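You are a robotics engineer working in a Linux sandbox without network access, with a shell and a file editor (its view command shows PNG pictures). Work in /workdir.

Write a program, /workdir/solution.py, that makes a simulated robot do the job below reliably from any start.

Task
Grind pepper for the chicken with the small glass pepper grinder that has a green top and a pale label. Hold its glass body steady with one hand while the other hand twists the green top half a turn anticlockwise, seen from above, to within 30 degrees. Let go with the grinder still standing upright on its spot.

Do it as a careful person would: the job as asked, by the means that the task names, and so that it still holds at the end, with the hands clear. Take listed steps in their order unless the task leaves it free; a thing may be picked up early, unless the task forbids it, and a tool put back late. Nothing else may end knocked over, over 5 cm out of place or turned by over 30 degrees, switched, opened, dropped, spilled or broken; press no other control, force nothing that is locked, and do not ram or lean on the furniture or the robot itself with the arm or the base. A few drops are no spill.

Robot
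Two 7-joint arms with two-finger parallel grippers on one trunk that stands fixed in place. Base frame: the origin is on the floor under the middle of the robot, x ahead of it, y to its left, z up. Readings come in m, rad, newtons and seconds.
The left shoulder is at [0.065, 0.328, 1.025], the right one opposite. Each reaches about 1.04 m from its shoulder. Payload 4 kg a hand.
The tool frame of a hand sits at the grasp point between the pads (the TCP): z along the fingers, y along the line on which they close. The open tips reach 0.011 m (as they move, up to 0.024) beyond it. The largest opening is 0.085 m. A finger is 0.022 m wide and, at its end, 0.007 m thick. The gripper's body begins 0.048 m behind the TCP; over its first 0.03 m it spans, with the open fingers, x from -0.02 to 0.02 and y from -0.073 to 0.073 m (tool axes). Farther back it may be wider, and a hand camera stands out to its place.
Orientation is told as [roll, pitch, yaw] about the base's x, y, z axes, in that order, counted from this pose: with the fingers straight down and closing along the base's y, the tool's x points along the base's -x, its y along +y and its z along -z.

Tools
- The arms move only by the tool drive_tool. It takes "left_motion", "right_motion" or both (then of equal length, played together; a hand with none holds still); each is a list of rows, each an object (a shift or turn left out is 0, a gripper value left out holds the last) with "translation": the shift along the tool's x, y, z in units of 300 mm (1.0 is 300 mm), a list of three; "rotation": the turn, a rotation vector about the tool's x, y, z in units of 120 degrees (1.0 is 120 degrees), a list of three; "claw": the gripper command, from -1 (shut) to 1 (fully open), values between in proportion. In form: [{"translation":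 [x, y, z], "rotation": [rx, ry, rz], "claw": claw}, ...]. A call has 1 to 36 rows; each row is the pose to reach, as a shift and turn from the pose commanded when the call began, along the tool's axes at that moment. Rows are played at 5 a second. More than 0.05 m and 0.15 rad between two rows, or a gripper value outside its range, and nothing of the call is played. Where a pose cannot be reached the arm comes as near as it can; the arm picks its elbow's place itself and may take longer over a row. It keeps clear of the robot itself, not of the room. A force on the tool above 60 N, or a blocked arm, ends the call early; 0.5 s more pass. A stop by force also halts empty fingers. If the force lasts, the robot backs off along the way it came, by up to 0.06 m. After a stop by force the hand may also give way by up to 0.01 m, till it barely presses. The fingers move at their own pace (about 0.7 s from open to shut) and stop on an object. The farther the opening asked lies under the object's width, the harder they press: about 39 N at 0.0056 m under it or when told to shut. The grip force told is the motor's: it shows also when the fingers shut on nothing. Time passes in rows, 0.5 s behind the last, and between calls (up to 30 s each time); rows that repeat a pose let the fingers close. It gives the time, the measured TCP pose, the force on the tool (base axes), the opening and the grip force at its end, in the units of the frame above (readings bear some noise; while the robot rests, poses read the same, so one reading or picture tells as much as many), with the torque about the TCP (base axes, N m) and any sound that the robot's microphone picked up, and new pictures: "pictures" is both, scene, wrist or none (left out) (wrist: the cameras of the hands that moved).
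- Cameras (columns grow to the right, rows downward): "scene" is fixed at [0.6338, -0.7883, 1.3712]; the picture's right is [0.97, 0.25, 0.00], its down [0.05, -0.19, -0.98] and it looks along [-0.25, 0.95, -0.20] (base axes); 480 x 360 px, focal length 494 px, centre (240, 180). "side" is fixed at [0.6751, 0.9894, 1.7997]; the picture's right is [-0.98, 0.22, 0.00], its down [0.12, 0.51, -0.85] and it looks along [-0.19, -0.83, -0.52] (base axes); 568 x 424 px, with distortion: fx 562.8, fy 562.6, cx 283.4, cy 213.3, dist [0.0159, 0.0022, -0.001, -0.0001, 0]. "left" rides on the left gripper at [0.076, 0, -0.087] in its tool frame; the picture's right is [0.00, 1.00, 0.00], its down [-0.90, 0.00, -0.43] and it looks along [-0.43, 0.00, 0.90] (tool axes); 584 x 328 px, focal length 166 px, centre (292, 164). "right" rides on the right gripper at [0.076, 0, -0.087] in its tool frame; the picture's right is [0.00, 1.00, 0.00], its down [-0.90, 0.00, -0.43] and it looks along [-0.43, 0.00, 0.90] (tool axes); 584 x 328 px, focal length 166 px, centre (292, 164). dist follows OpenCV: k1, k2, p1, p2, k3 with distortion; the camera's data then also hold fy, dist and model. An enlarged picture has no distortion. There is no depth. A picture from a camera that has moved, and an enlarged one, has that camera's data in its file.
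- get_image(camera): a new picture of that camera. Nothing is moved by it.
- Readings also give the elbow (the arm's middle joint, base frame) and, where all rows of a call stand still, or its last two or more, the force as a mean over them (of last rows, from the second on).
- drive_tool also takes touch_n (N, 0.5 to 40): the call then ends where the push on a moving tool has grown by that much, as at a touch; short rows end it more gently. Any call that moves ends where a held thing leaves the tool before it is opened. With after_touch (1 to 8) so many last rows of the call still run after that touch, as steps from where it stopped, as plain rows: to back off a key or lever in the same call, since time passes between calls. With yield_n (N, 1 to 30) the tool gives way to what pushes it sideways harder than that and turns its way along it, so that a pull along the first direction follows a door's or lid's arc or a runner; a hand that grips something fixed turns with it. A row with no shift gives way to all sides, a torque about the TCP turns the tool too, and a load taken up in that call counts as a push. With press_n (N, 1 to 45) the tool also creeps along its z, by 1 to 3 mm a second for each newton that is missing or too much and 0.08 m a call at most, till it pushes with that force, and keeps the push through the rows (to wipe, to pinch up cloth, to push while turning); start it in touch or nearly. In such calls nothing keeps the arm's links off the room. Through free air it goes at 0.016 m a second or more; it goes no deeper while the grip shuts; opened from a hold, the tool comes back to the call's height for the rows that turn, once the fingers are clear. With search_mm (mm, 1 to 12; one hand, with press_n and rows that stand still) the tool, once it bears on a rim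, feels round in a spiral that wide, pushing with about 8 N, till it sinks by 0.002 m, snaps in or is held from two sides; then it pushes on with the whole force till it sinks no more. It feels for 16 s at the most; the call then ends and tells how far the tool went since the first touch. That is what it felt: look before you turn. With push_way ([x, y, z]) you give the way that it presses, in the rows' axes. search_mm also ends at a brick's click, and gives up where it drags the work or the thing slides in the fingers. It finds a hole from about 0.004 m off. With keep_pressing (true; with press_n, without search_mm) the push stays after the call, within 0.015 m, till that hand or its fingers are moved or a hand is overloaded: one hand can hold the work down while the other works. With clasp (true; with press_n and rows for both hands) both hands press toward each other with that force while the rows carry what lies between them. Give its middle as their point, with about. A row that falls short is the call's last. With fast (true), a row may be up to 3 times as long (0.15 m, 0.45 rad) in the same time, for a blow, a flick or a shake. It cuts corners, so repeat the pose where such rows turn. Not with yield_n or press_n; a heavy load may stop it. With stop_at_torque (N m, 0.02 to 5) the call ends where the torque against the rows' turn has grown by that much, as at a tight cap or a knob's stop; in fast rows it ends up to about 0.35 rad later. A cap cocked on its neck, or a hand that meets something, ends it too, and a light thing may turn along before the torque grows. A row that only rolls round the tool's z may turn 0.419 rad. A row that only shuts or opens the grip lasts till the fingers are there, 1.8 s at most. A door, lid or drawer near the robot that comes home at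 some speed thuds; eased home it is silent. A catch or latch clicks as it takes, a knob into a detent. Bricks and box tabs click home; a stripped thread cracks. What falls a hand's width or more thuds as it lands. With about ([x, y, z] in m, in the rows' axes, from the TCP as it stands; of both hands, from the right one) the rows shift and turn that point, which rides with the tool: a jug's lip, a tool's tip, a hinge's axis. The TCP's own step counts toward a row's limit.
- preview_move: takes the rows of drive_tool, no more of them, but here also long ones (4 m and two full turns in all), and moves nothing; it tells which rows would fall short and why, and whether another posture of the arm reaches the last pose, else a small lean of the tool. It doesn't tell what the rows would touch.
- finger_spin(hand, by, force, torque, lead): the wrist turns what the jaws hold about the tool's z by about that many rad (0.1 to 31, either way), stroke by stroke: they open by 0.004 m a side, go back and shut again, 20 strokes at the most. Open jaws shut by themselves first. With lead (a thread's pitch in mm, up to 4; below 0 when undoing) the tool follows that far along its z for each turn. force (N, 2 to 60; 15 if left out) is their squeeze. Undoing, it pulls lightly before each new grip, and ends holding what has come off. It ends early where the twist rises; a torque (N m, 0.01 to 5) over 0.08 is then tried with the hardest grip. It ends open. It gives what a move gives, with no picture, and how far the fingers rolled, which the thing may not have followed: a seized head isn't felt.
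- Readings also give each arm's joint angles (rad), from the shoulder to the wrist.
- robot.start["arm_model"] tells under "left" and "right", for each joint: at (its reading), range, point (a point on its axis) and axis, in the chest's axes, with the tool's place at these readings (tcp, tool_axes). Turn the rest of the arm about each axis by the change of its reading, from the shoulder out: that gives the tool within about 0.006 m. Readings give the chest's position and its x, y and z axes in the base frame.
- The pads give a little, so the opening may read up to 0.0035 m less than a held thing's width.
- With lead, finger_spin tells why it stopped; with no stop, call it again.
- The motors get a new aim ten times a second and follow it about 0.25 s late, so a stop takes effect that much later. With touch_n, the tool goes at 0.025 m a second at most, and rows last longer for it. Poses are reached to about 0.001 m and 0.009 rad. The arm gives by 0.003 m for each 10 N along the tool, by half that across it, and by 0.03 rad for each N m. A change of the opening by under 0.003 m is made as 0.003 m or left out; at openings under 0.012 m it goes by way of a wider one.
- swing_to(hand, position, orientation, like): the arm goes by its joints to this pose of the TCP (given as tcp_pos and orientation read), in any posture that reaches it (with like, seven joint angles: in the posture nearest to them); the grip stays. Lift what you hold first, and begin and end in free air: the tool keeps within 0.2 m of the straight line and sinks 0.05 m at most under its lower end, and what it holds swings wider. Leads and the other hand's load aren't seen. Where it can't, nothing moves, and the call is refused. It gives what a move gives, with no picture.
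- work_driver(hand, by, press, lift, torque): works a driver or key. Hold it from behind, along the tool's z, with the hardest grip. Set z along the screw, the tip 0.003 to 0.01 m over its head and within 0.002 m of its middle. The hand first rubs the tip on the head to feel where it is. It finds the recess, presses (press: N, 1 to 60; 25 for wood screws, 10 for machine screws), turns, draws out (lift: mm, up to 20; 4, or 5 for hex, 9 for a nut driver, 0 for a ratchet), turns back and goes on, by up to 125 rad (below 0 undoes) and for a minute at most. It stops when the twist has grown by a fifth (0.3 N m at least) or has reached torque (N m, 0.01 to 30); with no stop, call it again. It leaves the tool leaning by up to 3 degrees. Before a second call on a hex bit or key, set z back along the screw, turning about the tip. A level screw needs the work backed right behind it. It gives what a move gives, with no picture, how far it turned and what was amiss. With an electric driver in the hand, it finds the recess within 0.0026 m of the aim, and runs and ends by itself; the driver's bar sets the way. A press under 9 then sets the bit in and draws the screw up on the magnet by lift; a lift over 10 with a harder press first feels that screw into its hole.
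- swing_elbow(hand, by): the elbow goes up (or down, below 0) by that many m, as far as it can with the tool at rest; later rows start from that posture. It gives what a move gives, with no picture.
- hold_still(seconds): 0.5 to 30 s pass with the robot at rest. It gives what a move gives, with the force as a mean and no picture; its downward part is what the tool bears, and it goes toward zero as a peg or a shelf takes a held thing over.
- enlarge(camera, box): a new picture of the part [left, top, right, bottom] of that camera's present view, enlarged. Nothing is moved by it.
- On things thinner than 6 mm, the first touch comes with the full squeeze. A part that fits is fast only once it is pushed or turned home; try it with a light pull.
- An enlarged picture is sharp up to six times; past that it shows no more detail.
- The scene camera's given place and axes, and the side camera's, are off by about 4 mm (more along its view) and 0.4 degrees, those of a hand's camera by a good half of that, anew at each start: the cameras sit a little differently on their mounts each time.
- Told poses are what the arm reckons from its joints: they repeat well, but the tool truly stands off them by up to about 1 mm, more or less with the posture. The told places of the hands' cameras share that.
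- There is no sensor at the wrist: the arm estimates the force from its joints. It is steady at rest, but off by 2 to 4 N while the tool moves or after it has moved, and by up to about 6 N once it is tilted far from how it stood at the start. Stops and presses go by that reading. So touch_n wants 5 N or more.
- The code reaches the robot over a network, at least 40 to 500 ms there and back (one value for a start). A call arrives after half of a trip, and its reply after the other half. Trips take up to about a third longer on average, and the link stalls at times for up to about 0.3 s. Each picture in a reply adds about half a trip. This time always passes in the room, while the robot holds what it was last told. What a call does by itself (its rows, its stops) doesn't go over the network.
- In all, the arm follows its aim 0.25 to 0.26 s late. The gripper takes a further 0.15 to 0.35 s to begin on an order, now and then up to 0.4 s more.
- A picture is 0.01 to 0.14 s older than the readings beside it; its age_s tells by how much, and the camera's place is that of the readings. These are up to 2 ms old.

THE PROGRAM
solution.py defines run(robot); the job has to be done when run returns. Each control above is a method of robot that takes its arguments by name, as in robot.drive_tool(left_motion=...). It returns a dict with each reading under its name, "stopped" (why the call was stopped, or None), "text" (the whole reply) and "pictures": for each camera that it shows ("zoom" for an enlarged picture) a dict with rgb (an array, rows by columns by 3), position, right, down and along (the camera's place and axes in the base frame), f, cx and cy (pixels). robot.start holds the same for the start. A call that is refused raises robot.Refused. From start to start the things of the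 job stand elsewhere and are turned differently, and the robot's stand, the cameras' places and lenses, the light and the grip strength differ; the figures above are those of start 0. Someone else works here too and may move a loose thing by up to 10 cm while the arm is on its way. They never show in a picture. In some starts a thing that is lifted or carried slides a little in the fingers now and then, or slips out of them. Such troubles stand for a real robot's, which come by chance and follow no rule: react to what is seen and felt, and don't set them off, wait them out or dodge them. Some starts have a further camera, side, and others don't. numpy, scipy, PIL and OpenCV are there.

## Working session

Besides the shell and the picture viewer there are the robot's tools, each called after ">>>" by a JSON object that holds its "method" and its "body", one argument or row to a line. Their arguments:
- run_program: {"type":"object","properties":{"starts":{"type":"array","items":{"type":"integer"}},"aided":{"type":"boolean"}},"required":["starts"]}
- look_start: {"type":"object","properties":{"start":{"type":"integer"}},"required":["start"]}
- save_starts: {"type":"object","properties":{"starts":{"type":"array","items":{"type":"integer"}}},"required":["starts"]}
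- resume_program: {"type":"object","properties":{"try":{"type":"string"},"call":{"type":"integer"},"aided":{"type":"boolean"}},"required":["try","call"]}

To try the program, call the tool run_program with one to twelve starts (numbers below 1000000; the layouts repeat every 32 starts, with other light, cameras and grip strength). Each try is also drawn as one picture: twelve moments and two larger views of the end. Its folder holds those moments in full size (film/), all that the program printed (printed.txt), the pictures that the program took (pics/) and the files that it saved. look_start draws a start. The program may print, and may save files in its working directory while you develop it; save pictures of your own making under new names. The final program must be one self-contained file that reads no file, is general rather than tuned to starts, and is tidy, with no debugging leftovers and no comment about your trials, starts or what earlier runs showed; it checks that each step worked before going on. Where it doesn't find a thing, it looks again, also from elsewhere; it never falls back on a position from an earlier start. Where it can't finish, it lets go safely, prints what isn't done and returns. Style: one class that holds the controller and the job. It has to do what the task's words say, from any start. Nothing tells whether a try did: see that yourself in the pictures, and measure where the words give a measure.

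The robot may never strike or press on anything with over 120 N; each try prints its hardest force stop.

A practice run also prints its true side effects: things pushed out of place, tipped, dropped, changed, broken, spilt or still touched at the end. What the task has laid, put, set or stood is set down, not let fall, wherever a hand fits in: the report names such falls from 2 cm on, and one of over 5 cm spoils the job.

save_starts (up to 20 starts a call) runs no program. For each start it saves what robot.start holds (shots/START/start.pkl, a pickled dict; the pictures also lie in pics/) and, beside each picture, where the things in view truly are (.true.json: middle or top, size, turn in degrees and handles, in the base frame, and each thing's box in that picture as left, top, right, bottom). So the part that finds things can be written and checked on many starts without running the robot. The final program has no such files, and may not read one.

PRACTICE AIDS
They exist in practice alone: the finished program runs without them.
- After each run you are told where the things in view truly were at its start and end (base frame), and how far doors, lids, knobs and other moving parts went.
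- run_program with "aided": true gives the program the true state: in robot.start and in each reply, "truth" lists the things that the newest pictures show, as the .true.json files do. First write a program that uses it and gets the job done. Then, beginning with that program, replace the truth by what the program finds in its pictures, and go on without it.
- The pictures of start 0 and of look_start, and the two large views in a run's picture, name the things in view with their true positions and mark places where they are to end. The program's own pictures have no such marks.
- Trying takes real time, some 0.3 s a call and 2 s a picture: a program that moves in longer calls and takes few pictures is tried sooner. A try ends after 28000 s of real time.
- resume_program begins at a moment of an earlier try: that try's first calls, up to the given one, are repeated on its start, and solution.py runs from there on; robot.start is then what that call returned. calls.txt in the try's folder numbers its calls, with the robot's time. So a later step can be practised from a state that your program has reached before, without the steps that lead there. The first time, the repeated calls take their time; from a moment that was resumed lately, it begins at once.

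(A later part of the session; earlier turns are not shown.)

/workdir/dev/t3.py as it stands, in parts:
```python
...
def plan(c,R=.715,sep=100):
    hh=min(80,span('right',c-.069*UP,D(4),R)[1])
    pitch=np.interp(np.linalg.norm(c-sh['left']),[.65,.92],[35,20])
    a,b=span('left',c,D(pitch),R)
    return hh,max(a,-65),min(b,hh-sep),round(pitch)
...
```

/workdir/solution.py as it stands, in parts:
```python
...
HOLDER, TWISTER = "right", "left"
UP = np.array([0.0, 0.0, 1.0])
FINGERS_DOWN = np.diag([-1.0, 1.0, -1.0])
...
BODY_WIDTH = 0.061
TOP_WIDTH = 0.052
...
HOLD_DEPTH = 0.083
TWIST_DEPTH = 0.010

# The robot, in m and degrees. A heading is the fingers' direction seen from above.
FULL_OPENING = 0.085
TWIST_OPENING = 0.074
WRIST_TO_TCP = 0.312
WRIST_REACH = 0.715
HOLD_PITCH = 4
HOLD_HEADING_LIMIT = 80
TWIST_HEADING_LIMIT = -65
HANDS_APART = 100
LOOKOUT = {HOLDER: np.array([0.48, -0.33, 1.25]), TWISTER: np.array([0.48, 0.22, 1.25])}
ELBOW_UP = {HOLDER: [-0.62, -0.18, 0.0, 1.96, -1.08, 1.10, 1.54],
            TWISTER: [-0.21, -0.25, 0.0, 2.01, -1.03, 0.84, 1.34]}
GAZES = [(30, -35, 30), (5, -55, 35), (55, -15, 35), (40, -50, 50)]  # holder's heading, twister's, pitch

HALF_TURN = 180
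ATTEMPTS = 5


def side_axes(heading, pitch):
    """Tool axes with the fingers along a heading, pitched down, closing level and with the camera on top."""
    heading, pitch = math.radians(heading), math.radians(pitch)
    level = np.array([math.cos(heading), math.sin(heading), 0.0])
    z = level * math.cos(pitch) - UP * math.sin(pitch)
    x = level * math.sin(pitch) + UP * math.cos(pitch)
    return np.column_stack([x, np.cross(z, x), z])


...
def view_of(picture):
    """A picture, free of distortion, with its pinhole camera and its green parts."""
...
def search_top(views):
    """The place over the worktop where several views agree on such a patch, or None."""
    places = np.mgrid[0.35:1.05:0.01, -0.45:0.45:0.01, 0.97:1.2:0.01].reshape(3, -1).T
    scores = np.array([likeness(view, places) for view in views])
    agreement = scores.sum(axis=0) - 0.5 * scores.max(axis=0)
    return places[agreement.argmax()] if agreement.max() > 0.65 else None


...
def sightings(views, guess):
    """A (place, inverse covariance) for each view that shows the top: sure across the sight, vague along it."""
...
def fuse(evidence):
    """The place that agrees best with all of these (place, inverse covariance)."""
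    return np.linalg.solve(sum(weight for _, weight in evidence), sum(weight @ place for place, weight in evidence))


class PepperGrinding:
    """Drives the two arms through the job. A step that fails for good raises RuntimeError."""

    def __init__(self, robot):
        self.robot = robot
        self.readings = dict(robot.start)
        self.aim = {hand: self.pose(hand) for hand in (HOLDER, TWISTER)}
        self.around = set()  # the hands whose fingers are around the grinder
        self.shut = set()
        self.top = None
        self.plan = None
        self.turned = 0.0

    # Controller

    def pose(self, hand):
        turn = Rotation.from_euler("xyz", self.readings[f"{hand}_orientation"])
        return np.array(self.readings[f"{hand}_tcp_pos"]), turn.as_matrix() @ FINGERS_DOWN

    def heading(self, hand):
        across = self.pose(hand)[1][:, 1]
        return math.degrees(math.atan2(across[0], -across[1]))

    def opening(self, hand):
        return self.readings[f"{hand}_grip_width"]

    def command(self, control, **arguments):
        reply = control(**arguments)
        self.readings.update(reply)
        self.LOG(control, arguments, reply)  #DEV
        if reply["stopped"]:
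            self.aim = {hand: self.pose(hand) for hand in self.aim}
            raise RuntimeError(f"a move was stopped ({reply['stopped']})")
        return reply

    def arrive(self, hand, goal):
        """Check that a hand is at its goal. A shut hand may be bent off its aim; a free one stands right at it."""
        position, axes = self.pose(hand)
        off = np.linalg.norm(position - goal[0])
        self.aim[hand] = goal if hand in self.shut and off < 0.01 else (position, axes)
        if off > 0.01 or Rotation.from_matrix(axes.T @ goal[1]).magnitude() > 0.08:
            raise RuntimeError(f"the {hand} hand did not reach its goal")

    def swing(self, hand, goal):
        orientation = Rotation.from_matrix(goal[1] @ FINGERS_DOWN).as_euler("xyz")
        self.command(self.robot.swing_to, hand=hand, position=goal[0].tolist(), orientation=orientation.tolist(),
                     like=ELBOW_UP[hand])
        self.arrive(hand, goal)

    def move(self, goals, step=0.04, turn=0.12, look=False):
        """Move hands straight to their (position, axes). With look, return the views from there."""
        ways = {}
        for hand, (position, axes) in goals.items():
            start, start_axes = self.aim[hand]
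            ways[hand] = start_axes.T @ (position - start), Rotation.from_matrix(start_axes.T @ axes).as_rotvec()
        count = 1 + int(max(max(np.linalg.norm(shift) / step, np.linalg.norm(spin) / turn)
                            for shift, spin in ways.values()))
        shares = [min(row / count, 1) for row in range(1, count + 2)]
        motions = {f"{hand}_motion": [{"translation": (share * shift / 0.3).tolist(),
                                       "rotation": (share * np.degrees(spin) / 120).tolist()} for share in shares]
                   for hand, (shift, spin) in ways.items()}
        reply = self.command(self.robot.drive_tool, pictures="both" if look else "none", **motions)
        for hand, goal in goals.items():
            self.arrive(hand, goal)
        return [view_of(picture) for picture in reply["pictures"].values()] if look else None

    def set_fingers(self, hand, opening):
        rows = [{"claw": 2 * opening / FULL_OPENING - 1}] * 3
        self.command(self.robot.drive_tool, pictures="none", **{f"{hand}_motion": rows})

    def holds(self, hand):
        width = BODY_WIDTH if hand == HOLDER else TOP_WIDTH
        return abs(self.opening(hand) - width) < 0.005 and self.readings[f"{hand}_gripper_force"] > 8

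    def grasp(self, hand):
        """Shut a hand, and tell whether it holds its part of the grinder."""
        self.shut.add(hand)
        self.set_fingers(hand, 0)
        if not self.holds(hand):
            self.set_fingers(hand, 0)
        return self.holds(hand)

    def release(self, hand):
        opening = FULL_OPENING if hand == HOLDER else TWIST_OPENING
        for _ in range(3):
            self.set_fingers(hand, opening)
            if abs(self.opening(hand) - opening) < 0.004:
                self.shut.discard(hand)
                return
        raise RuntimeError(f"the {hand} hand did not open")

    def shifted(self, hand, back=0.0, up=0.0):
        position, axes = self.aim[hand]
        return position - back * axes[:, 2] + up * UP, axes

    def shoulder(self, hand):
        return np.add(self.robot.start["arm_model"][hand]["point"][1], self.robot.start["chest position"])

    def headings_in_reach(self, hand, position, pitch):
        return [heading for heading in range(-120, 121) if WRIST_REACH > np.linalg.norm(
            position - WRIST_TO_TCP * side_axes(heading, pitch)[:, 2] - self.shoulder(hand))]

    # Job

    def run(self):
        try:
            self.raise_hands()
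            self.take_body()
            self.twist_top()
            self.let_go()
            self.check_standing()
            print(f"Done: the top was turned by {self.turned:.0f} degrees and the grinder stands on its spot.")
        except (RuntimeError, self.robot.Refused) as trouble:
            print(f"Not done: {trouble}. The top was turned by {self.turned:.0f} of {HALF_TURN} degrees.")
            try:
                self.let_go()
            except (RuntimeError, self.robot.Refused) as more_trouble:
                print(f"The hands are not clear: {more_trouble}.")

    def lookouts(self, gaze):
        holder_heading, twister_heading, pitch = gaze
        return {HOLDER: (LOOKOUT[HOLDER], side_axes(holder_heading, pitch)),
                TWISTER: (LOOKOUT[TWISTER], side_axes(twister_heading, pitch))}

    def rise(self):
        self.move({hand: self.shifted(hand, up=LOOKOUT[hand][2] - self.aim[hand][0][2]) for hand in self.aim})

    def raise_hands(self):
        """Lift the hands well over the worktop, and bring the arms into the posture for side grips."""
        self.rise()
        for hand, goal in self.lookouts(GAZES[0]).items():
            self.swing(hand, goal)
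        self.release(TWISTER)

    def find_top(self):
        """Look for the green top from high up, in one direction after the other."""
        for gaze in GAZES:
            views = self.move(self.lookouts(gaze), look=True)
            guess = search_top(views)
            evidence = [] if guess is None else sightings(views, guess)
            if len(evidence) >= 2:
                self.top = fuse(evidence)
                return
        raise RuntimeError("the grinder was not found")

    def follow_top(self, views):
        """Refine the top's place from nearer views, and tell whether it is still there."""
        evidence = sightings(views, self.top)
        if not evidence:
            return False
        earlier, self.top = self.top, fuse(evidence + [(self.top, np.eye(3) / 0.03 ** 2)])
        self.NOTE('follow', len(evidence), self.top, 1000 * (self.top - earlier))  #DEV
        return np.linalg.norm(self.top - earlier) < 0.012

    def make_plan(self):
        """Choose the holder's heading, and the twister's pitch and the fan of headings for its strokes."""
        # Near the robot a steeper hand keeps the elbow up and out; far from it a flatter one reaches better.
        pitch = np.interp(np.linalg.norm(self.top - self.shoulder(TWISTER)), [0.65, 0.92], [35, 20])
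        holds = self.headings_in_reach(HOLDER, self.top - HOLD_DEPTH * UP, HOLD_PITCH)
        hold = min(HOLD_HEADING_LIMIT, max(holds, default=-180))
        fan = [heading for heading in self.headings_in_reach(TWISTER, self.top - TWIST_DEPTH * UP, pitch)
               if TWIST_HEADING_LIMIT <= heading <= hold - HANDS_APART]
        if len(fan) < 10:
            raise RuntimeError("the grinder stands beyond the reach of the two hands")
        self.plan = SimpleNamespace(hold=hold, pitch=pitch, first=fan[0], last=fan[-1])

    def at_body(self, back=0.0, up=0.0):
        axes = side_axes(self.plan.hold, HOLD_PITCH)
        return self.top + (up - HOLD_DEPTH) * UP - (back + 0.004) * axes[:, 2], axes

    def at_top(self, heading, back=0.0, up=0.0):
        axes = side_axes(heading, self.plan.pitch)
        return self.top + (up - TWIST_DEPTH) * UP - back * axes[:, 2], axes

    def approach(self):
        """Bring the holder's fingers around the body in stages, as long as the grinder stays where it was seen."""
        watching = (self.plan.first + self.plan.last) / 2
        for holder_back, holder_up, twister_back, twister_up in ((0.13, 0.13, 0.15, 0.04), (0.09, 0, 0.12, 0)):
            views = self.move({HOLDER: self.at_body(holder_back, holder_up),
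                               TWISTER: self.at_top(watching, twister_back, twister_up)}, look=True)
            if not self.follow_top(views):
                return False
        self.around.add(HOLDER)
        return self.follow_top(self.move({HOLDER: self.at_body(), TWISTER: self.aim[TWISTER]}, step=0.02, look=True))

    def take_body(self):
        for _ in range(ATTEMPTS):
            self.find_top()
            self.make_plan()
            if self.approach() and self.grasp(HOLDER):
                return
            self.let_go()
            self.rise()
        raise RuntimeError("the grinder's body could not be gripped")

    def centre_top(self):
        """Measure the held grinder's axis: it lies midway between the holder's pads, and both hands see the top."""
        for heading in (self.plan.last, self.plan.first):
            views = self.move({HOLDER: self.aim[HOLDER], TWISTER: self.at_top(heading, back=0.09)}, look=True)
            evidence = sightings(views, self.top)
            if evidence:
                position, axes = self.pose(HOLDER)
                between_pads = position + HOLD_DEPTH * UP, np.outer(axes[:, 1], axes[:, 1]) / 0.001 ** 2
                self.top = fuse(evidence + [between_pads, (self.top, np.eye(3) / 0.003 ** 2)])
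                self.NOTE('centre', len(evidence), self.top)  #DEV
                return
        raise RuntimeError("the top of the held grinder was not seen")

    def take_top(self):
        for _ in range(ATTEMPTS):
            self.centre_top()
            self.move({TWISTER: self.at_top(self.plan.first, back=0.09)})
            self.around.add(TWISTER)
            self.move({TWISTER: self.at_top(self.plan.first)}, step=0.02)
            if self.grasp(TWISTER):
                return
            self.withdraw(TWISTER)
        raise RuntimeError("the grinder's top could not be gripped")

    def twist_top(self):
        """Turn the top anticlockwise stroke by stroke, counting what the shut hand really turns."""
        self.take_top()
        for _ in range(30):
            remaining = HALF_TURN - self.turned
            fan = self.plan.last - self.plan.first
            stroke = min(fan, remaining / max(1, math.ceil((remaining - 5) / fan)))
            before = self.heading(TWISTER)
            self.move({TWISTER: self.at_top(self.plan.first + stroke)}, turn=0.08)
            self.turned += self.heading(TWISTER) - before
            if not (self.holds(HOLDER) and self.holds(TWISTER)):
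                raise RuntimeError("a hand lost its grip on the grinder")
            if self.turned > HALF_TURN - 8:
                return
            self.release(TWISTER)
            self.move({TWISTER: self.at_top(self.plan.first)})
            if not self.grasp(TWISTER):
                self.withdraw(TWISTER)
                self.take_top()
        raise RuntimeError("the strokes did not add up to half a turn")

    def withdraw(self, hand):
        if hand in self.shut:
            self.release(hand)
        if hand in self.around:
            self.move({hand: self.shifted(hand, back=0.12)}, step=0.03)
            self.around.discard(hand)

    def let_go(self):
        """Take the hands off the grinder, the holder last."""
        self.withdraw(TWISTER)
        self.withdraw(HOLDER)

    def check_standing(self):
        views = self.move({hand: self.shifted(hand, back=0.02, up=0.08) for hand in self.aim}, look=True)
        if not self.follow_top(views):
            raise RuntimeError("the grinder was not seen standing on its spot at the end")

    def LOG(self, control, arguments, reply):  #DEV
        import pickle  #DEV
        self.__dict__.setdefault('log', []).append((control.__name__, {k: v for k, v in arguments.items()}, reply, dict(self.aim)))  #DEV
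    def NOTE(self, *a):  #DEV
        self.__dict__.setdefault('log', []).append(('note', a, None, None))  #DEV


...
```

View /workdir/runs/006_start49/film.png

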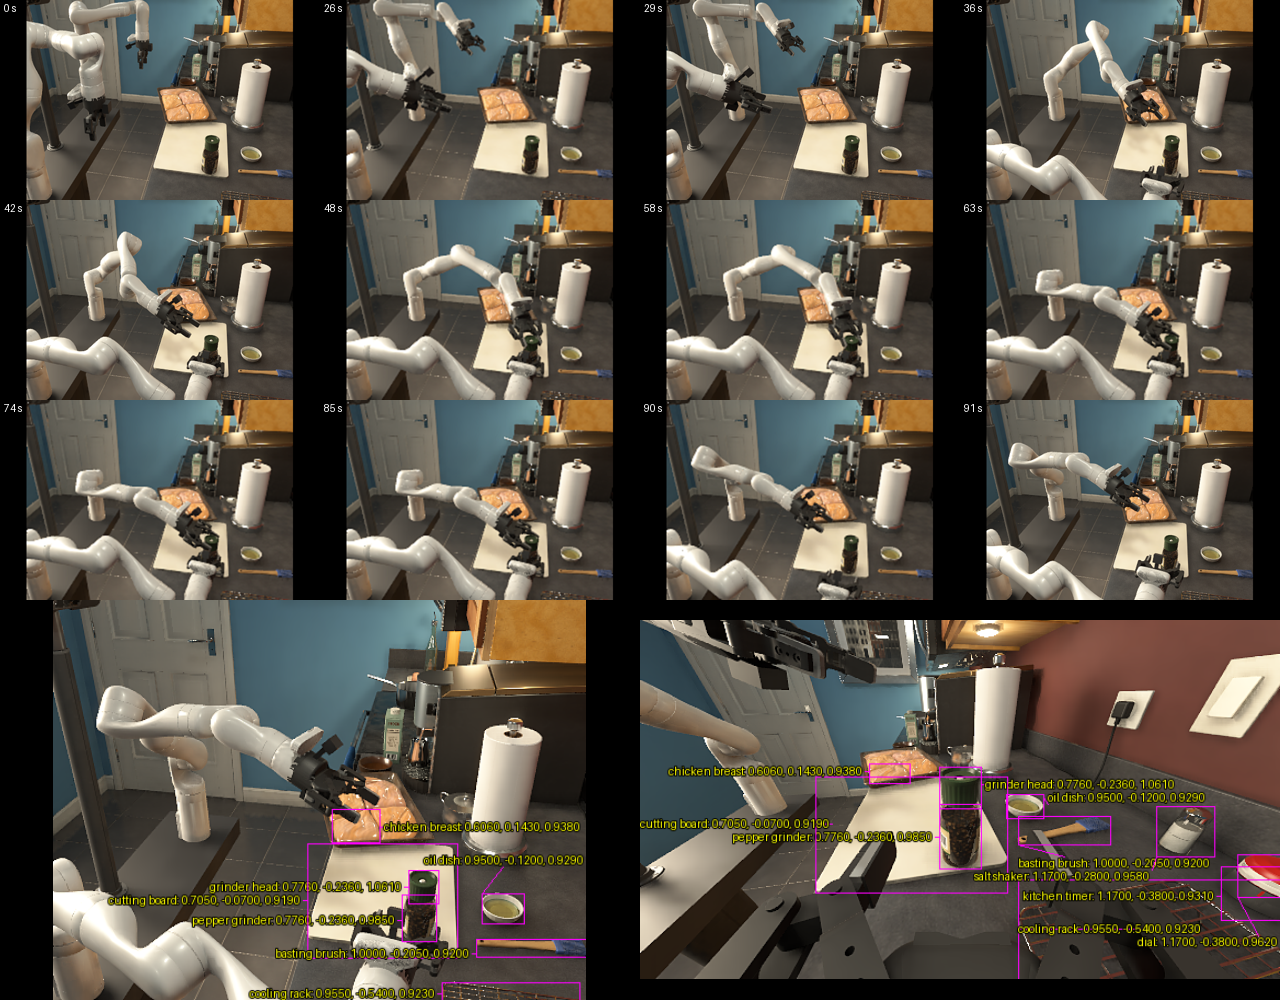

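```bash
cd /workdir && cp solution.py dev/v1.py && python - <<'E'
s=open('solution.py').read()
a=s.index('# The robot, in m'); b=s.index('def side_axes')
s=s[:a]+'''# The robot, in m and degrees. A heading is the fingers' direction seen from above.
FULL_OPENING = 0.085
OPENING = {HOLDER: FULL_OPENING, TWISTER: 0.074}
WRIST_TO_TCP = 0.312
WRIST_REACH = 0.722
HOLD_PITCH = 4
HOLD_HEADING_LIMIT = 80
TWIST_HEADING_LIMIT = -65
HANDS_APART = 100
ELBOW_UP = {HOLDER: [-0.62, -0.18, 0.0, 1.96, -1.08, 1.10, 1.54],
            TWISTER: [-0.21, -0.25, 0.0, 2.01, -1.03, 0.84, 1.34]}
LOOKOUT_HEIGHT = 1.25
LOOKOUTS = [{HOLDER: (0.48, -0.33, 30, 30), TWISTER: (0.48, 0.22, -35, 30)},  # x, y, heading, pitch
            {HOLDER: (0.58, -0.42, 55, 30), TWISTER: (0.56, 0.12, -50, 35)},
            {HOLDER: (0.44, -0.24, 5, 45), TWISTER: (0.44, 0.16, -25, 50)}]
APPROACH = [(0.15, 0.15), (0.15, 0.0), (0.10, 0.0), (0.055, 0.0), (0.0, 0.0)]  # the holder's stages: back, up

HALF_TURN = 180
TURN_SLACK = 8
ATTEMPTS = 5


'''+s[b:]
a=s.index('class PepperGrinding')
s=s[:a]+'''class PepperGrinding:
    """Drives the two arms through the job. A step that does not work raises RuntimeError."""

    def __init__(self, robot):
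        self.robot = robot
        self.readings = dict(robot.start)
        self.aim = {hand: self.pose(hand) for hand in (HOLDER, TWISTER)}  # rows count from these poses
        self.around = set()  # the hands whose fingers are around the grinder
        self.shut = set()
        self.top = None
        self.plan = None
        self.turned = 0.0

    # The controller. A pose is (position, axes) of a TCP in the base frame.

    def pose(self, hand):
        turn = Rotation.from_euler("xyz", self.readings[f"{hand}_orientation"])
        return np.array(self.readings[f"{hand}_tcp_pos"]), turn.as_matrix() @ FINGERS_DOWN

    def heading(self, hand):
        closing_line = self.pose(hand)[1][:, 1]
        return math.degrees(math.atan2(closing_line[0], -closing_line[1]))

    def shoulder(self, hand):
        return np.add(self.robot.start["arm_model"][hand]["point"][1], self.robot.start["chest position"])

    def in_reach(self, hand, pose):
        position, axes = pose
        return np.linalg.norm(position - WRIST_TO_TCP * axes[:, 2] - self.shoulder(hand)) < WRIST_REACH

    def command(self, control, **arguments):
        try:
            reply = control(**arguments)
        except self.robot.Refused as refusal:
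            raise RuntimeError(f"a move was refused ({refusal})") from refusal
        self.readings.update(reply)
        self.LOG(control, arguments, reply)  #DEV
        if reply["stopped"]:
            self.aim = {hand: self.pose(hand) for hand in self.aim}
            raise RuntimeError(f"a move was stopped ({reply['stopped']})")
        return reply

    def check_arrival(self, goals):
        """Note where the hands are now aimed: a free one stands at its aim, a shut one may be bent off it."""
        short = []
        for hand, goal in goals.items():
            position, axes = self.pose(hand)
            if np.linalg.norm(position - goal[0]) > 0.01 or Rotation.from_matrix(axes.T @ goal[1]).magnitude() > 0.08:
                short.append(hand)
            self.aim[hand] = goal if hand in self.shut and hand not in short else (position, axes)
        if short:
            raise RuntimeError(f"the {short[0]} hand fell short of its goal")

    def swing(self, hand, goal):
        orientation = Rotation.from_matrix(goal[1] @ FINGERS_DOWN).as_euler("xyz")
        self.command(self.robot.swing_to, hand=hand, position=goal[0].tolist(), orientation=orientation.tolist(),
                     like=ELBOW_UP[hand])
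        self.check_arrival({hand: goal})

    def move(self, goals, step=0.04, turn=0.12, look=False):
        """Move hands straight to their poses, by this much a row at most. With look, give the views from there."""
        ways = {}
        for hand, (position, axes) in goals.items():
            start, start_axes = self.aim[hand]
            ways[hand] = start_axes.T @ (position - start), Rotation.from_matrix(start_axes.T @ axes).as_rotvec()
        count = 1 + int(max(max(np.linalg.norm(shift) / step, np.linalg.norm(spin) / turn)
                            for shift, spin in ways.values()))
        shares = [min(row / count, 1) for row in range(1, count + 2)]
        motions = {f"{hand}_motion": [{"translation": (share * shift / 0.3).tolist(),
                                       "rotation": (share * np.degrees(spin) / 120).tolist()} for share in shares]
                   for hand, (shift, spin) in ways.items()}
        reply = self.command(self.robot.drive_tool, pictures="both" if look else "none", **motions)
        self.check_arrival(goals)
        return [view_of(picture) for picture in reply["pictures"].values()] if look else None

    def rise(self, height):
        """Lift both hands straight up, to this height at least."""
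        self.move({hand: (position + UP * max(height - position[2], 0), axes)
                   for hand, (position, axes) in self.aim.items()})

    def set_fingers(self, hand, opening):
        rows = [{"claw": 2 * opening / FULL_OPENING - 1}] * 3
        self.command(self.robot.drive_tool, pictures="none", **{f"{hand}_motion": rows})

    def holds(self, hand):
        width = BODY_WIDTH if hand == HOLDER else TOP_WIDTH
        return abs(self.readings[f"{hand}_grip_width"] - width) < 0.005 and self.readings[f"{hand}_gripper_force"] > 8

    def grasp(self, hand):
        self.shut.add(hand)
        for _ in range(2):
            self.set_fingers(hand, 0)
            if self.holds(hand):
                return
        raise RuntimeError(f"the {hand} hand did not get hold of the grinder")

    def release(self, hand):
        for _ in range(3):
            self.set_fingers(hand, OPENING[hand])
            if abs(self.readings[f"{hand}_grip_width"] - OPENING[hand]) < 0.004:
                self.shut.discard(hand)
                return
        raise RuntimeError(f"the {hand} hand did not open")

    def withdraw(self, hand):
        if hand in self.shut:
            self.release(hand)
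        if hand in self.around:
            position, axes = self.aim[hand]
            self.move({hand: (position - 0.11 * axes[:, 2], axes)}, step=0.03)
            self.around.discard(hand)

    # The job.

    def run(self):
        try:
            self.raise_hands()
            self.grind()
            self.check_standing()
        except RuntimeError as trouble:
            print(f"Not done: {trouble}. The top is turned by {self.turned:.0f} of {HALF_TURN} degrees.")
        else:
            print(f"Done: the top is turned by {self.turned:.0f} degrees, and the grinder stands on its spot.")

    def raise_hands(self):
        """Lift the hands well over the worktop, and bring the arms into the posture for side grips."""
        self.rise(LOOKOUT_HEIGHT)
        for hand, goal in self.at_lookout(LOOKOUTS[0]).items():
            self.swing(hand, goal)
        self.release(TWISTER)

    def grind(self):
        """Hold and twist. After any trouble: let go, look afresh and go on with what is left of the turn."""
        for _ in range(ATTEMPTS):
            try:
                self.find_top()
                self.make_plan()
                self.take_body()
                self.centre_top()
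                self.twist_top()
            except RuntimeError as trouble:
                print(f"Backing off: {trouble}.")
            finally:
                self.let_go()
            if self.turned > HALF_TURN - TURN_SLACK:
                return
        raise RuntimeError(f"the half turn was not made in {ATTEMPTS} attempts")

    @staticmethod
    def at_lookout(lookout):
        return {hand: (np.array([x, y, LOOKOUT_HEIGHT]), side_axes(heading, pitch))
                for hand, (x, y, heading, pitch) in lookout.items()}

    def at_body(self, heading, back=0.0, up=0.0):
        axes = side_axes(heading, HOLD_PITCH)
        return self.top + (up - HOLD_DEPTH) * UP - (back + 0.004) * axes[:, 2], axes

    def at_top(self, heading, back=0.0, up=0.0):
        axes = side_axes(heading, self.plan.pitch)
        return self.top + (up - TWIST_DEPTH) * UP - back * axes[:, 2], axes

    def find_top(self):
        """Look for the green top from one lookout after the other, till two cameras agree on it."""
        for lookout in LOOKOUTS:
            views = self.move(self.at_lookout(lookout), look=True)
            guess = search_top(views)
            evidence = [] if guess is None else sightings(views, guess)
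            if len(evidence) >= 2:
                self.top = fuse(evidence)
                self.NOTE('Find', len(evidence), self.top)  #DEV
                return
        raise RuntimeError("the grinder's top was not found")

    def make_plan(self):
        """Choose the holder's heading, the twister's pitch and the fan of headings for its strokes."""
        # Near the robot a steep hand keeps the elbow up and out; far from it a flat one reaches better.
        distance = np.linalg.norm(self.top - self.shoulder(TWISTER))
        self.plan = plan = SimpleNamespace(pitch=np.interp(distance, [0.65, 0.92, 1.0], [35, 20, 6]))
        plan.hold = max((heading for heading in range(HOLD_HEADING_LIMIT + 1)
                         if all(self.in_reach(HOLDER, self.at_body(heading, *stage)) for stage in APPROACH)), default=0)
        fan = [heading for heading in range(TWIST_HEADING_LIMIT, plan.hold - HANDS_APART + 1)
               if self.in_reach(TWISTER, self.at_top(heading))]
        if len(fan) < 8:
            raise RuntimeError("the grinder stands beyond the reach of the two hands")
        plan.first, plan.middle, plan.fan = fan[0], fan[len(fan) // 2], fan[-1] - fan[0]

    def take_body(self):
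        """Close in on the body in stages, checking at each that the grinder is still there, and grip it."""
        for back, up in APPROACH:
            if back < 0.09:
                self.around.add(HOLDER)
            views = self.move({HOLDER: self.at_body(self.plan.hold, back, up),
                               TWISTER: self.at_top(self.plan.middle, back=0.13, up=0.02)},
                              step=0.02 if self.around else 0.04, look=True)
            evidence = sightings(views, self.top)
            seen = fuse(evidence + [(self.top, np.eye(3) / 0.03 ** 2)])
            self.NOTE('follow', len(evidence), seen, 1000 * (seen - self.top))  #DEV
            if len(evidence) < 2 or np.linalg.norm(seen - self.top) > 0.012:
                raise RuntimeError("the grinder is no longer seen where it was")
            self.top = seen
        self.grasp(HOLDER)

    def centre_top(self):
        """Measure the held grinder's axis: both hands see its top, and it lies midway between the holder's pads."""
        views = self.move({HOLDER: self.aim[HOLDER], TWISTER: self.at_top(self.plan.middle, back=0.09)}, look=True)
        evidence = sightings(views, self.top)
        if not evidence:
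            raise RuntimeError("the top of the held grinder is not seen")
        position, axes = self.pose(HOLDER)
        between_pads = position + HOLD_DEPTH * UP, np.outer(axes[:, 1], axes[:, 1]) / 0.001 ** 2
        self.top = fuse(evidence + [between_pads, (self.top, np.eye(3) / 0.003 ** 2)])
        self.NOTE('centre', len(evidence), self.top)  #DEV

    def twist_top(self):
        """Turn the top anticlockwise in even strokes; between them the open fingers go back around it."""
        self.move({TWISTER: self.at_top(self.plan.first, back=0.09)})
        self.around.add(TWISTER)
        self.move({TWISTER: self.at_top(self.plan.first)}, step=0.02)
        while self.turned <= HALF_TURN - TURN_SLACK:
            remaining = HALF_TURN - self.turned
            strokes = math.ceil((remaining - TURN_SLACK / 2) / self.plan.fan)
            self.grasp(TWISTER)
            self.stroke(min(remaining / strokes, self.plan.fan))
            self.release(TWISTER)
            self.move({TWISTER: self.at_top(self.plan.first)})

    def stroke(self, angle):
        """Turn the shut twister about the grinder's axis, and count how far it really went."""
        before = self.heading(TWISTER)
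        try:
            self.move({TWISTER: self.at_top(self.plan.first + angle)}, turn=0.08)
        finally:
            # A grip that was lost somewhere on the way is taken to have lasted for half of it.
            held = self.holds(HOLDER) and self.holds(TWISTER)
            self.turned += (self.heading(TWISTER) - before) * (1 if held else 0.5)
        if not held:
            raise RuntimeError("a hand lost its grip on the grinder")

    def let_go(self):
        """Take the hands off the grinder, the holder last, and lift them higher than its top."""
        try:
            self.withdraw(TWISTER)
        finally:
            self.withdraw(HOLDER)
        if self.top is not None:
            self.rise(self.top[2] + 0.065)

    def check_standing(self):
        """The top shows at the same place and height as before only if the grinder stands upright on its spot."""
        spot = self.top
        self.find_top()
        if np.linalg.norm(self.top - spot) > 0.02:
            raise RuntimeError("the grinder does not stand upright on its spot")

    def LOG(self, control, arguments, reply):  #DEV
        self.__dict__.setdefault('log', []).append((control.__name__, {k: v for k, v in arguments.items()}, reply, dict(self.aim)))  #DEV
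    def NOTE(self, *a):  #DEV
        self.__dict__.setdefault('log', []).append(('note', a, None, None))  #DEV


def run(robot):
    job = PepperGrinding(robot)  #DEV
    try: job.run()  #DEV
    finally:  #DEV
        import pickle; pickle.dump(job.log, open('log.pkl', 'wb'))  #DEV
    return  #DEV
    PepperGrinding(robot).run()
'''
open('dev/base.py','w').write(s); open('solution.py','w').write(s)
E
cat > dev/t6.py <<'E'
import pickle
from solution import *
class R: start=pickle.load(open('shots/0/start.pkl','rb'))
j=PepperGrinding(R)
print('    ',' '.join('%11.2f'%y for y in np.arange(-.34,.07,.05)))
for x in np.arange(.48,1.0,.04):
    o=[]
    for y in np.arange(-.34,.07,.05):
        j.top=np.array([x,y,1.075])
        try:
            j.make_plan(); p=j.plan
            ok=all(j.in_reach('left',j.at_top(*a)) for a in((p.middle,.13,.02),(p.middle,.09),(p.first,.09),(p.first,.11)))
            o.append('%2d/%3d/%2d%s'%(p.hold,p.first,p.fan,'  ' if ok else '!!'))
        except RuntimeError: o.append('     -     ')
    print('%.2f'%x,' '.join(o))
E
python dev/t6.py
```

```text
           -0.34       -0.29       -0.24       -0.19       -0.14       -0.09       -0.04        0.01        0.06
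0.48 80/-65/45   80/-65/45   80/-65/45   80/-65/45   80/-65/45   80/-65/45   80/-65/45   80/-65/45   80/-65/45  
0.52 80/-65/45   80/-65/45   80/-65/45   80/-65/45   80/-65/45   80/-65/45   80/-65/45   80/-65/45   80/-65/45  
0.56 80/-65/45   80/-65/45   80/-65/45   80/-65/45   80/-65/45   80/-65/45   80/-65/45   80/-65/45   80/-65/45  
0.60 80/-65/45   80/-65/45   80/-65/45   80/-65/45   80/-65/45   80/-65/45   80/-65/45   80/-65/45   80/-65/45  
0.64 80/-65/45   80/-65/45   80/-65/45   80/-65/45   80/-65/45   80/-65/45   80/-65/45   80/-65/45   80/-65/45  
0.68 79/-65/44   80/-65/45   80/-65/45   80/-65/45   80/-65/45   80/-65/45   80/-65/45   80/-65/45   80/-65/45  
0.72 75/-65/40   79/-65/44   80/-65/45   80/-65/45   80/-65/45   80/-65/45   80/-65/45   80/-65/45   80/-65/45  
0.76 71/-65/36   75/-65/40   78/-65/43   80/-65/45   80/-65/45   80/-65/45   80/-65/45   80/-65/45   80/-65/45  
0.80 66/-65/31   70/-65/35   74/-65/39   77/-65/42   79/-65/44   80/-65/45   80/-65/45   80/-65/45   80/-65/45  
0.84 63/-49/12   66/-61/27   69/-65/34   72/-65/37   75/-65/40   77/-65/42   79/-65/44   80/-65/45   79/-65/44  
0.88      -      62/-46/ 8   65/-57/22   68/-61/29   70/-63/33   72/-64/36   72/-65/37   72/-65/37   71/-65/36  
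0.92      -           -           -      62/-52/14   63/-55/18   64/-57/21   65/-58/23   64/-58/22   63/-59/22  
0.96      -           -           -           -           -           -      56/-51/ 7        -           -     
```

```bash
cd /workdir && python - <<'E'
s=open('dev/base.py').read()
def rep(a,b):
    global s
    assert s.count(a)==1,a
    s=s.replace(a,b)
rep('''turn=0.12, look=False):
        """Move hands straight to their poses, by this much a row at most. With look, give the views from there."""''','''turn=0.12, pictures="none"):
        """Move hands straight to their poses, by this much a row at most, and give the views asked for."""''')
rep('pictures="both" if look else "none", **motions)','pictures=pictures, **motions)')
rep('''for picture in reply["pictures"].values()] if look else None''','''for picture in reply["pictures"].values()]''')
rep('self.move(self.at_lookout(lookout), look=True)','self.move(self.at_lookout(lookout), pictures="both")')
rep('else 0.04, look=True)','else 0.04, pictures="wrist")')
rep('if len(evidence) < 2 or np','if not evidence or np')
rep('''        views = self.move({HOLDER: self.aim[HOLDER], TWISTER: self.at_top(self.plan.middle, back=0.09)}, look=True)
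''','''        views = self.move({HOLDER: self.aim[HOLDER], TWISTER: self.at_top(self.plan.middle, back=0.09)},
                          pictures="wrist")
''')
open('dev/base.py','w').write(s)
t=s.replace('job = PepperGrinding(robot)  #DEV','job = Test(robot)')+'''

class Test(PepperGrinding):
    finds = 0; strokes = 0; mode = None
    def carry(self, to):
        self.find_top(); self.make_plan(); self.take_body()
        p, R = self.aim[HOLDER]; old = self.top.copy()
        self.move({HOLDER: (p + .012 * UP, R), **self.at_lookout({TWISTER: LOOKOUTS[0][TWISTER]})})
        self.top = np.array([*to, old[2]]); self.make_plan()
        self.move({HOLDER: self.at_body(self.plan.hold, 0, .012)}, step=.015)
        self.move({HOLDER: self.at_body(self.plan.hold)}, step=.004)
        self.let_go()
    def raise_hands(self):
        super().raise_hands()
        c = [t for t in self.robot.start['truth'] if t['name'] == 'grinder head'][0]['centre']
        key = round(c[0] * 1000)
        if key == 868: self.carry((.88, -.245))
        elif key == 863: self.carry((.875, -.2))
        elif key == 779: self.carry((.83, -.245))
        elif key == 608: self.mode = 'shift'
        elif key == 749: self.mode = 'blind'
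        elif key == 545: self.mode = 'stroke'
    def find_top(self):
        global search_top
        self.finds += 1
        if self.mode == 'blind' and self.finds <= 2:
            real = search_top; n = [0]
            def fake(v):
                n[0] += 1
                return real(v) if n[0] > self.finds else None
            search_top = fake
            try: return super().find_top()
            finally: search_top = real
        super().find_top()
        if self.mode == 'shift' and self.finds <= 3:
            self.top = self.top + [[.0, .08, 0], [.06, -.06, 0], [-.02, .0, 0]][self.finds - 1]
    def stroke(self, angle):
        self.strokes += 1
        super().stroke(angle if not (self.mode == 'stroke' and self.strokes == 2) else angle / 2)
        if self.mode == 'stroke' and self.strokes == 2: raise RuntimeError('test')
'''
open('solution.py','w').write(t)
E
python - <<'E'
import json
for i in (0,1,3,6,17,19):
    import pickle
    s=pickle.load(open(f'/workdir/shots/{i}/start.pkl','rb')); print(i,[k for k in s if k in('truth',)], [t['centre'] for t in json.load(open(f'/workdir/shots/{i}/pics/000_scene.true.json'))['things'] if t['name']=='grinder head'])
L=pickle.load(open('/workdir/runs/006_start49/log.pkl','rb')); print([ (type(r.get('pictures')),len(r.get('pictures') or [])) for c,a,r,_ in L[:5] if c!='note'])
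E
```

```text
0 [] [[0.608, -0.053, 1.061]]
1 [] [[0.545, -0.138, 1.061]]
3 [] [[0.749, -0.171, 1.061]]
6 [] [[0.868, -0.11, 1.061]]
17 [] [[0.779, -0.237, 1.061]]
19 [] [[0.863, -0.088, 1.061]]
[(<class 'dict'>, 0), (<class 'dict'>, 0), (<class 'dict'>, 0), (<class 'dict'>, 0), (<class 'dict'>, 3)]
```

>>> {"method": "run_program", "body": {
  "starts": [0,1,3,6,17],
  "aided": true
}}

```text
start 0: the program ran to its end; ended at 106 s after 44 calls; force stops 0; side effects: none; picture: runs/007_start0/film.png
truly, at the start (base frame, m): pepper grinder middle [0.608, -0.053, 0.985], turned 173.0 degrees; grinder head middle [0.608, -0.053, 1.061], turned to -0.0 degrees (shut 0.0, open 360.0); chicken breast middle [0.546, 0.286, 0.935]; chicken breast middle [0.542, 0.417, 0.929]; baking sheet middle [0.619, 0.276, 0.932], turned -72.0 degrees; chicken breast middle [0.655, 0.355, 0.935]; chicken breast middle [0.606, 0.143, 0.938]; brown dish middle [0.614, 0.564, 0.928], turned -90.0 degrees; chicken breast middle [0.701, 0.201, 0.936]; hot water knob middle [0.779, 0.452, 1.173], turned to 0.0 degrees (shut 0.0, open 90.0); carton cap middle [0.662, 0.669, 1.088], turned -90.0 degrees
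truly, at the end (base frame, m): pepper grinder middle [0.608, -0.054, 0.985], turned 175.0 degrees; grinder head middle [0.608, -0.054, 1.061], turned to 177.3 degrees (shut 0.0, open 360.0); chicken breast middle [0.546, 0.286, 0.935]; chicken breast middle [0.606, 0.143, 0.938]; baking sheet middle [0.619, 0.277, 0.932], turned -73.0 degrees; chicken breast middle [0.542, 0.417, 0.929]; chicken breast middle [0.655, 0.355, 0.935]; chicken breast middle [0.701, 0.201, 0.936]; hot water knob middle [0.779, 0.452, 1.173], turned to 0.0 degrees (shut 0.0, open 90.0)
truly, parts that move: grinder head turns from 0 (shut) to 360 (open) degrees: -0 at the start, -0 to 177.3 on the way, 177.3 at the end; hot water knob turns from 0 (shut) to 90 (open) degrees: 0 at the start, 0 to 0 on the way, 0 at the end; mixing drawer slides from 0 (shut) to 420 (open) mm: 0 at the start, 0 to 0 on the way, 0 at the end
Backing off: the grinder is no longer seen where it was.
Backing off: the grinder is no longer seen where it was.
Backing off: the grinder is no longer seen where it was.
Done: the top is turned by 180 degrees, and the grinder stands on its spot.

start 1: the program ran to its end; ended at 127 s after 52 calls; force stops 0; side effects: none; picture: runs/007_start1/film.png
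truly, at the start (base frame, m): pepper grinder middle [0.545, -0.138, 0.985], turned -73.0 degrees; grinder head middle [0.545, -0.138, 1.061], turned to -0.0 degrees (shut 0.0, open 360.0); chicken breast middle [0.492, 0.367, 0.929]; chicken breast middle [0.496, 0.236, 0.935]; baking sheet middle [0.569, 0.226, 0.932], turned -72.0 degrees; chicken breast middle [0.605, 0.305, 0.935]; brown dish middle [0.564, 0.514, 0.928], turned -90.0 degrees; chicken breast middle [0.556, 0.093, 0.938]; hot water knob middle [0.729, 0.402, 1.173], turned to 0.0 degrees (shut 0.0, open 90.0); carton cap middle [0.612, 0.619, 1.088], turned -90.0 degrees; chicken breast middle [0.651, 0.151, 0.936]; steel milk jug middle [0.702, 0.484, 0.998], turned -85.0 degrees; stock carton middle [0.612, 0.619, 1.002], turned -90.0 degrees; cutting board middle [0.655, -0.12, 0.919], turned -90.0 degrees; drip grid middle [0.717, 0.501, 0.955], turned -90.0 degrees; drip tray middle [0.717, 0.501, 0.934], turned -90.0 degrees
truly, at the end (base frame, m): pepper grinder middle [0.545, -0.139, 0.985], turned -73.0 degrees; grinder head middle [0.545, -0.139, 1.061], turned to 177.4 degrees (shut 0.0, open 360.0); chicken breast middle [0.496, 0.236, 0.935]; hot water knob middle [0.729, 0.402, 1.173], turned to 0.0 degrees (shut 0.0, open 90.0); baking sheet middle [0.569, 0.227, 0.932], turned -73.0 degrees; chicken breast middle [0.556, 0.093, 0.938]; chicken breast middle [0.605, 0.305, 0.935]; chicken breast middle [0.492, 0.367, 0.929]; chicken breast middle [0.651, 0.151, 0.936]; cutting board middle [0.655, -0.12, 0.919], turned -90.0 degrees; steel milk jug middle [0.702, 0.484, 0.998], turned -85.0 degrees; brown dish middle [0.564, 0.514, 0.928], turned -90.0 degrees; sugar bowl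 lid middle [0.836, 0.22, 0.981], turned 10.0 degrees
truly, parts that move: grinder head turns from 0 (shut) to 360 (open) degrees: -0 at the start, -0.5 to 177.4 on the way, 177.4 at the end; hot water knob turns from 0 (shut) to 90 (open) degrees: 0 at the start, 0 to 0 on the way, 0 at the end; mixing drawer slides from 0 (shut) to 420 (open) mm: 0 at the start, 0 to 0 on the way, 0 at the end
Backing off: test.
Done: the top is turned by 179 degrees, and the grinder stands on its spot.

start 3: the program ran to its end; ended at 99 s after 38 calls; force stops 0; side effects: none; picture: runs/007_start3/film.png
truly, at the start (base frame, m): pepper grinder middle [0.749, -0.171, 0.985], turned 114.0 degrees; grinder head middle [0.749, -0.171, 1.061], turned to -0.0 degrees (shut 0.0, open 360.0); chicken breast middle [0.596, 0.286, 0.935]; chicken breast middle [0.592, 0.417, 0.929]; baking sheet middle [0.669, 0.276, 0.932], turned -72.0 degrees; chicken breast middle [0.705, 0.355, 0.935]; chicken breast middle [0.656, 0.143, 0.938]; brown dish middle [0.664, 0.564, 0.928], turned -90.0 degrees; chicken breast middle [0.751, 0.201, 0.936]
truly, at the end (base frame, m): pepper grinder middle [0.749, -0.171, 0.985], turned 113.0 degrees; grinder head middle [0.749, -0.171, 1.061], turned to 179.3 degrees (shut 0.0, open 360.0); chicken breast middle [0.596, 0.286, 0.935]; chicken breast middle [0.656, 0.143, 0.938]; baking sheet middle [0.669, 0.277, 0.932], turned -73.0 degrees; chicken breast middle [0.592, 0.417, 0.929]; chicken breast middle [0.751, 0.201, 0.936]
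truly, parts that move: grinder head turns from 0 (shut) to 360 (open) degrees: -0 at the start, -0.3 to 179.3 on the way, 179.3 at the end; hot water knob turns from 0 (shut) to 90 (open) degrees: 0 at the start, 0 to 0 on the way, 0 at the end; cutlery drawer slides from 0 (shut) to 420 (open) mm: 0 at the start, 0 to 0 on the way, 0 at the end
Done: the top is turned by 179 degrees, and the grinder stands on its spot.

start 6: the program ran to its end; ended at 149 s after 68 calls; force stops 0; side effects: none; picture: runs/007_start6/film.png
truly, at the start (base frame, m): pepper grinder middle [0.868, -0.11, 0.985], turned -17.0 degrees; grinder head middle [0.868, -0.11, 1.061], turned to -0.0 degrees (shut 0.0, open 360.0); chicken breast middle [0.596, 0.286, 0.935]; chicken breast middle [0.592, 0.417, 0.929]; baking sheet middle [0.669, 0.276, 0.932], turned -72.0 degrees; chicken breast middle [0.705, 0.355, 0.935]; chicken breast middle [0.656, 0.143, 0.938]; brown dish middle [0.664, 0.564, 0.928], turned -90.0 degrees; chicken breast middle [0.751, 0.201, 0.936]
truly, at the end (base frame, m): pepper grinder middle [0.881, -0.243, 0.985], turned -26.0 degrees; grinder head middle [0.881, -0.243, 1.061], turned to 178.1 degrees (shut 0.0, open 360.0); chicken breast middle [0.596, 0.286, 0.935]; chicken breast middle [0.656, 0.143, 0.938]; baking sheet middle [0.669, 0.277, 0.932], turned -73.0 degrees; chicken breast middle [0.592, 0.417, 0.929]; chicken breast middle [0.705, 0.355, 0.935]; chicken breast middle [0.751, 0.201, 0.936]; hot water knob middle [0.829, 0.452, 1.173], turned to 0.0 degrees (shut 0.0, open 90.0)
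truly, parts that move: grinder head turns from 0 (shut) to 360 (open) degrees: -0 at the start, -0.4 to 178.1 on the way, 178.1 at the end; hot water knob turns from 0 (shut) to 90 (open) degrees: 0 at the start, 0 to 0 on the way, 0 at the end; mixing drawer slides from 0 (shut) to 420 (open) mm: 0 at the start, 0 to 0 on the way, 0 at the end; dial turns from 0 (shut) to 355 (open) degrees: 0 at the start, 0 to 0 on the way, 0 at the end; counter light switch turns from -7 (shut) to 7 (open) degrees: 7 at the start, 7 to 7 on the way, 7 at the end
Done: the top is turned by 180 degrees, and the grinder stands on its spot.

start 17: the program ran to its end; ended at 134 s after 56 calls; force stops 0; side effects: none; picture: runs/007_start17/film.png
truly, at the start (base frame, m): pepper grinder middle [0.779, -0.237, 0.985], turned 179.0 degrees; grinder head middle [0.779, -0.237, 1.061], turned to -0.0 degrees (shut 0.0, open 360.0); chicken breast middle [0.546, 0.286, 0.935]; chicken breast middle [0.542, 0.417, 0.929]; baking sheet middle [0.619, 0.276, 0.932], turned -72.0 degrees; chicken breast middle [0.655, 0.355, 0.935]; chicken breast middle [0.606, 0.143, 0.938]; brown dish middle [0.614, 0.564, 0.928], turned -90.0 degrees; chicken breast middle [0.701, 0.201, 0.936]; hot water knob middle [0.779, 0.452, 1.173], turned to 0.0 degrees (shut 0.0, open 90.0)
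truly, at the end (base frame, m): pepper grinder middle [0.83, -0.242, 0.985], turned 172.0 degrees; grinder head middle [0.83, -0.242, 1.061], turned to 180.6 degrees (shut 0.0, open 360.0); chicken breast middle [0.546, 0.286, 0.935]; chicken breast middle [0.606, 0.143, 0.938]; baking sheet middle [0.619, 0.277, 0.932], turned -73.0 degrees; chicken breast middle [0.542, 0.417, 0.929]; chicken breast middle [0.655, 0.355, 0.935]; chicken breast middle [0.701, 0.201, 0.936]; hot water knob middle [0.779, 0.452, 1.173], turned to 0.0 degrees (shut 0.0, open 90.0)
truly, parts that move: grinder head turns from 0 (shut) to 360 (open) degrees: -0 at the start, -0 to 180.6 on the way, 180.6 at the end; hot water knob turns from 0 (shut) to 90 (open) degrees: 0 at the start, 0 to 0 on the way, 0 at the end; mixing drawer slides from 0 (shut) to 420 (open) mm: 0 at the start, 0 to 0 on the way, 0 at the end; dial turns from 0 (shut) to 355 (open) degrees: 0 at the start, 0 to 0 on the way, 0 at the end; counter light switch turns from -7 (shut) to 7 (open) degrees: 7 at the start, 7 to 7 on the way, 7 at the end
Done: the top is turned by 180 degrees, and the grinder stands on its spot.
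```

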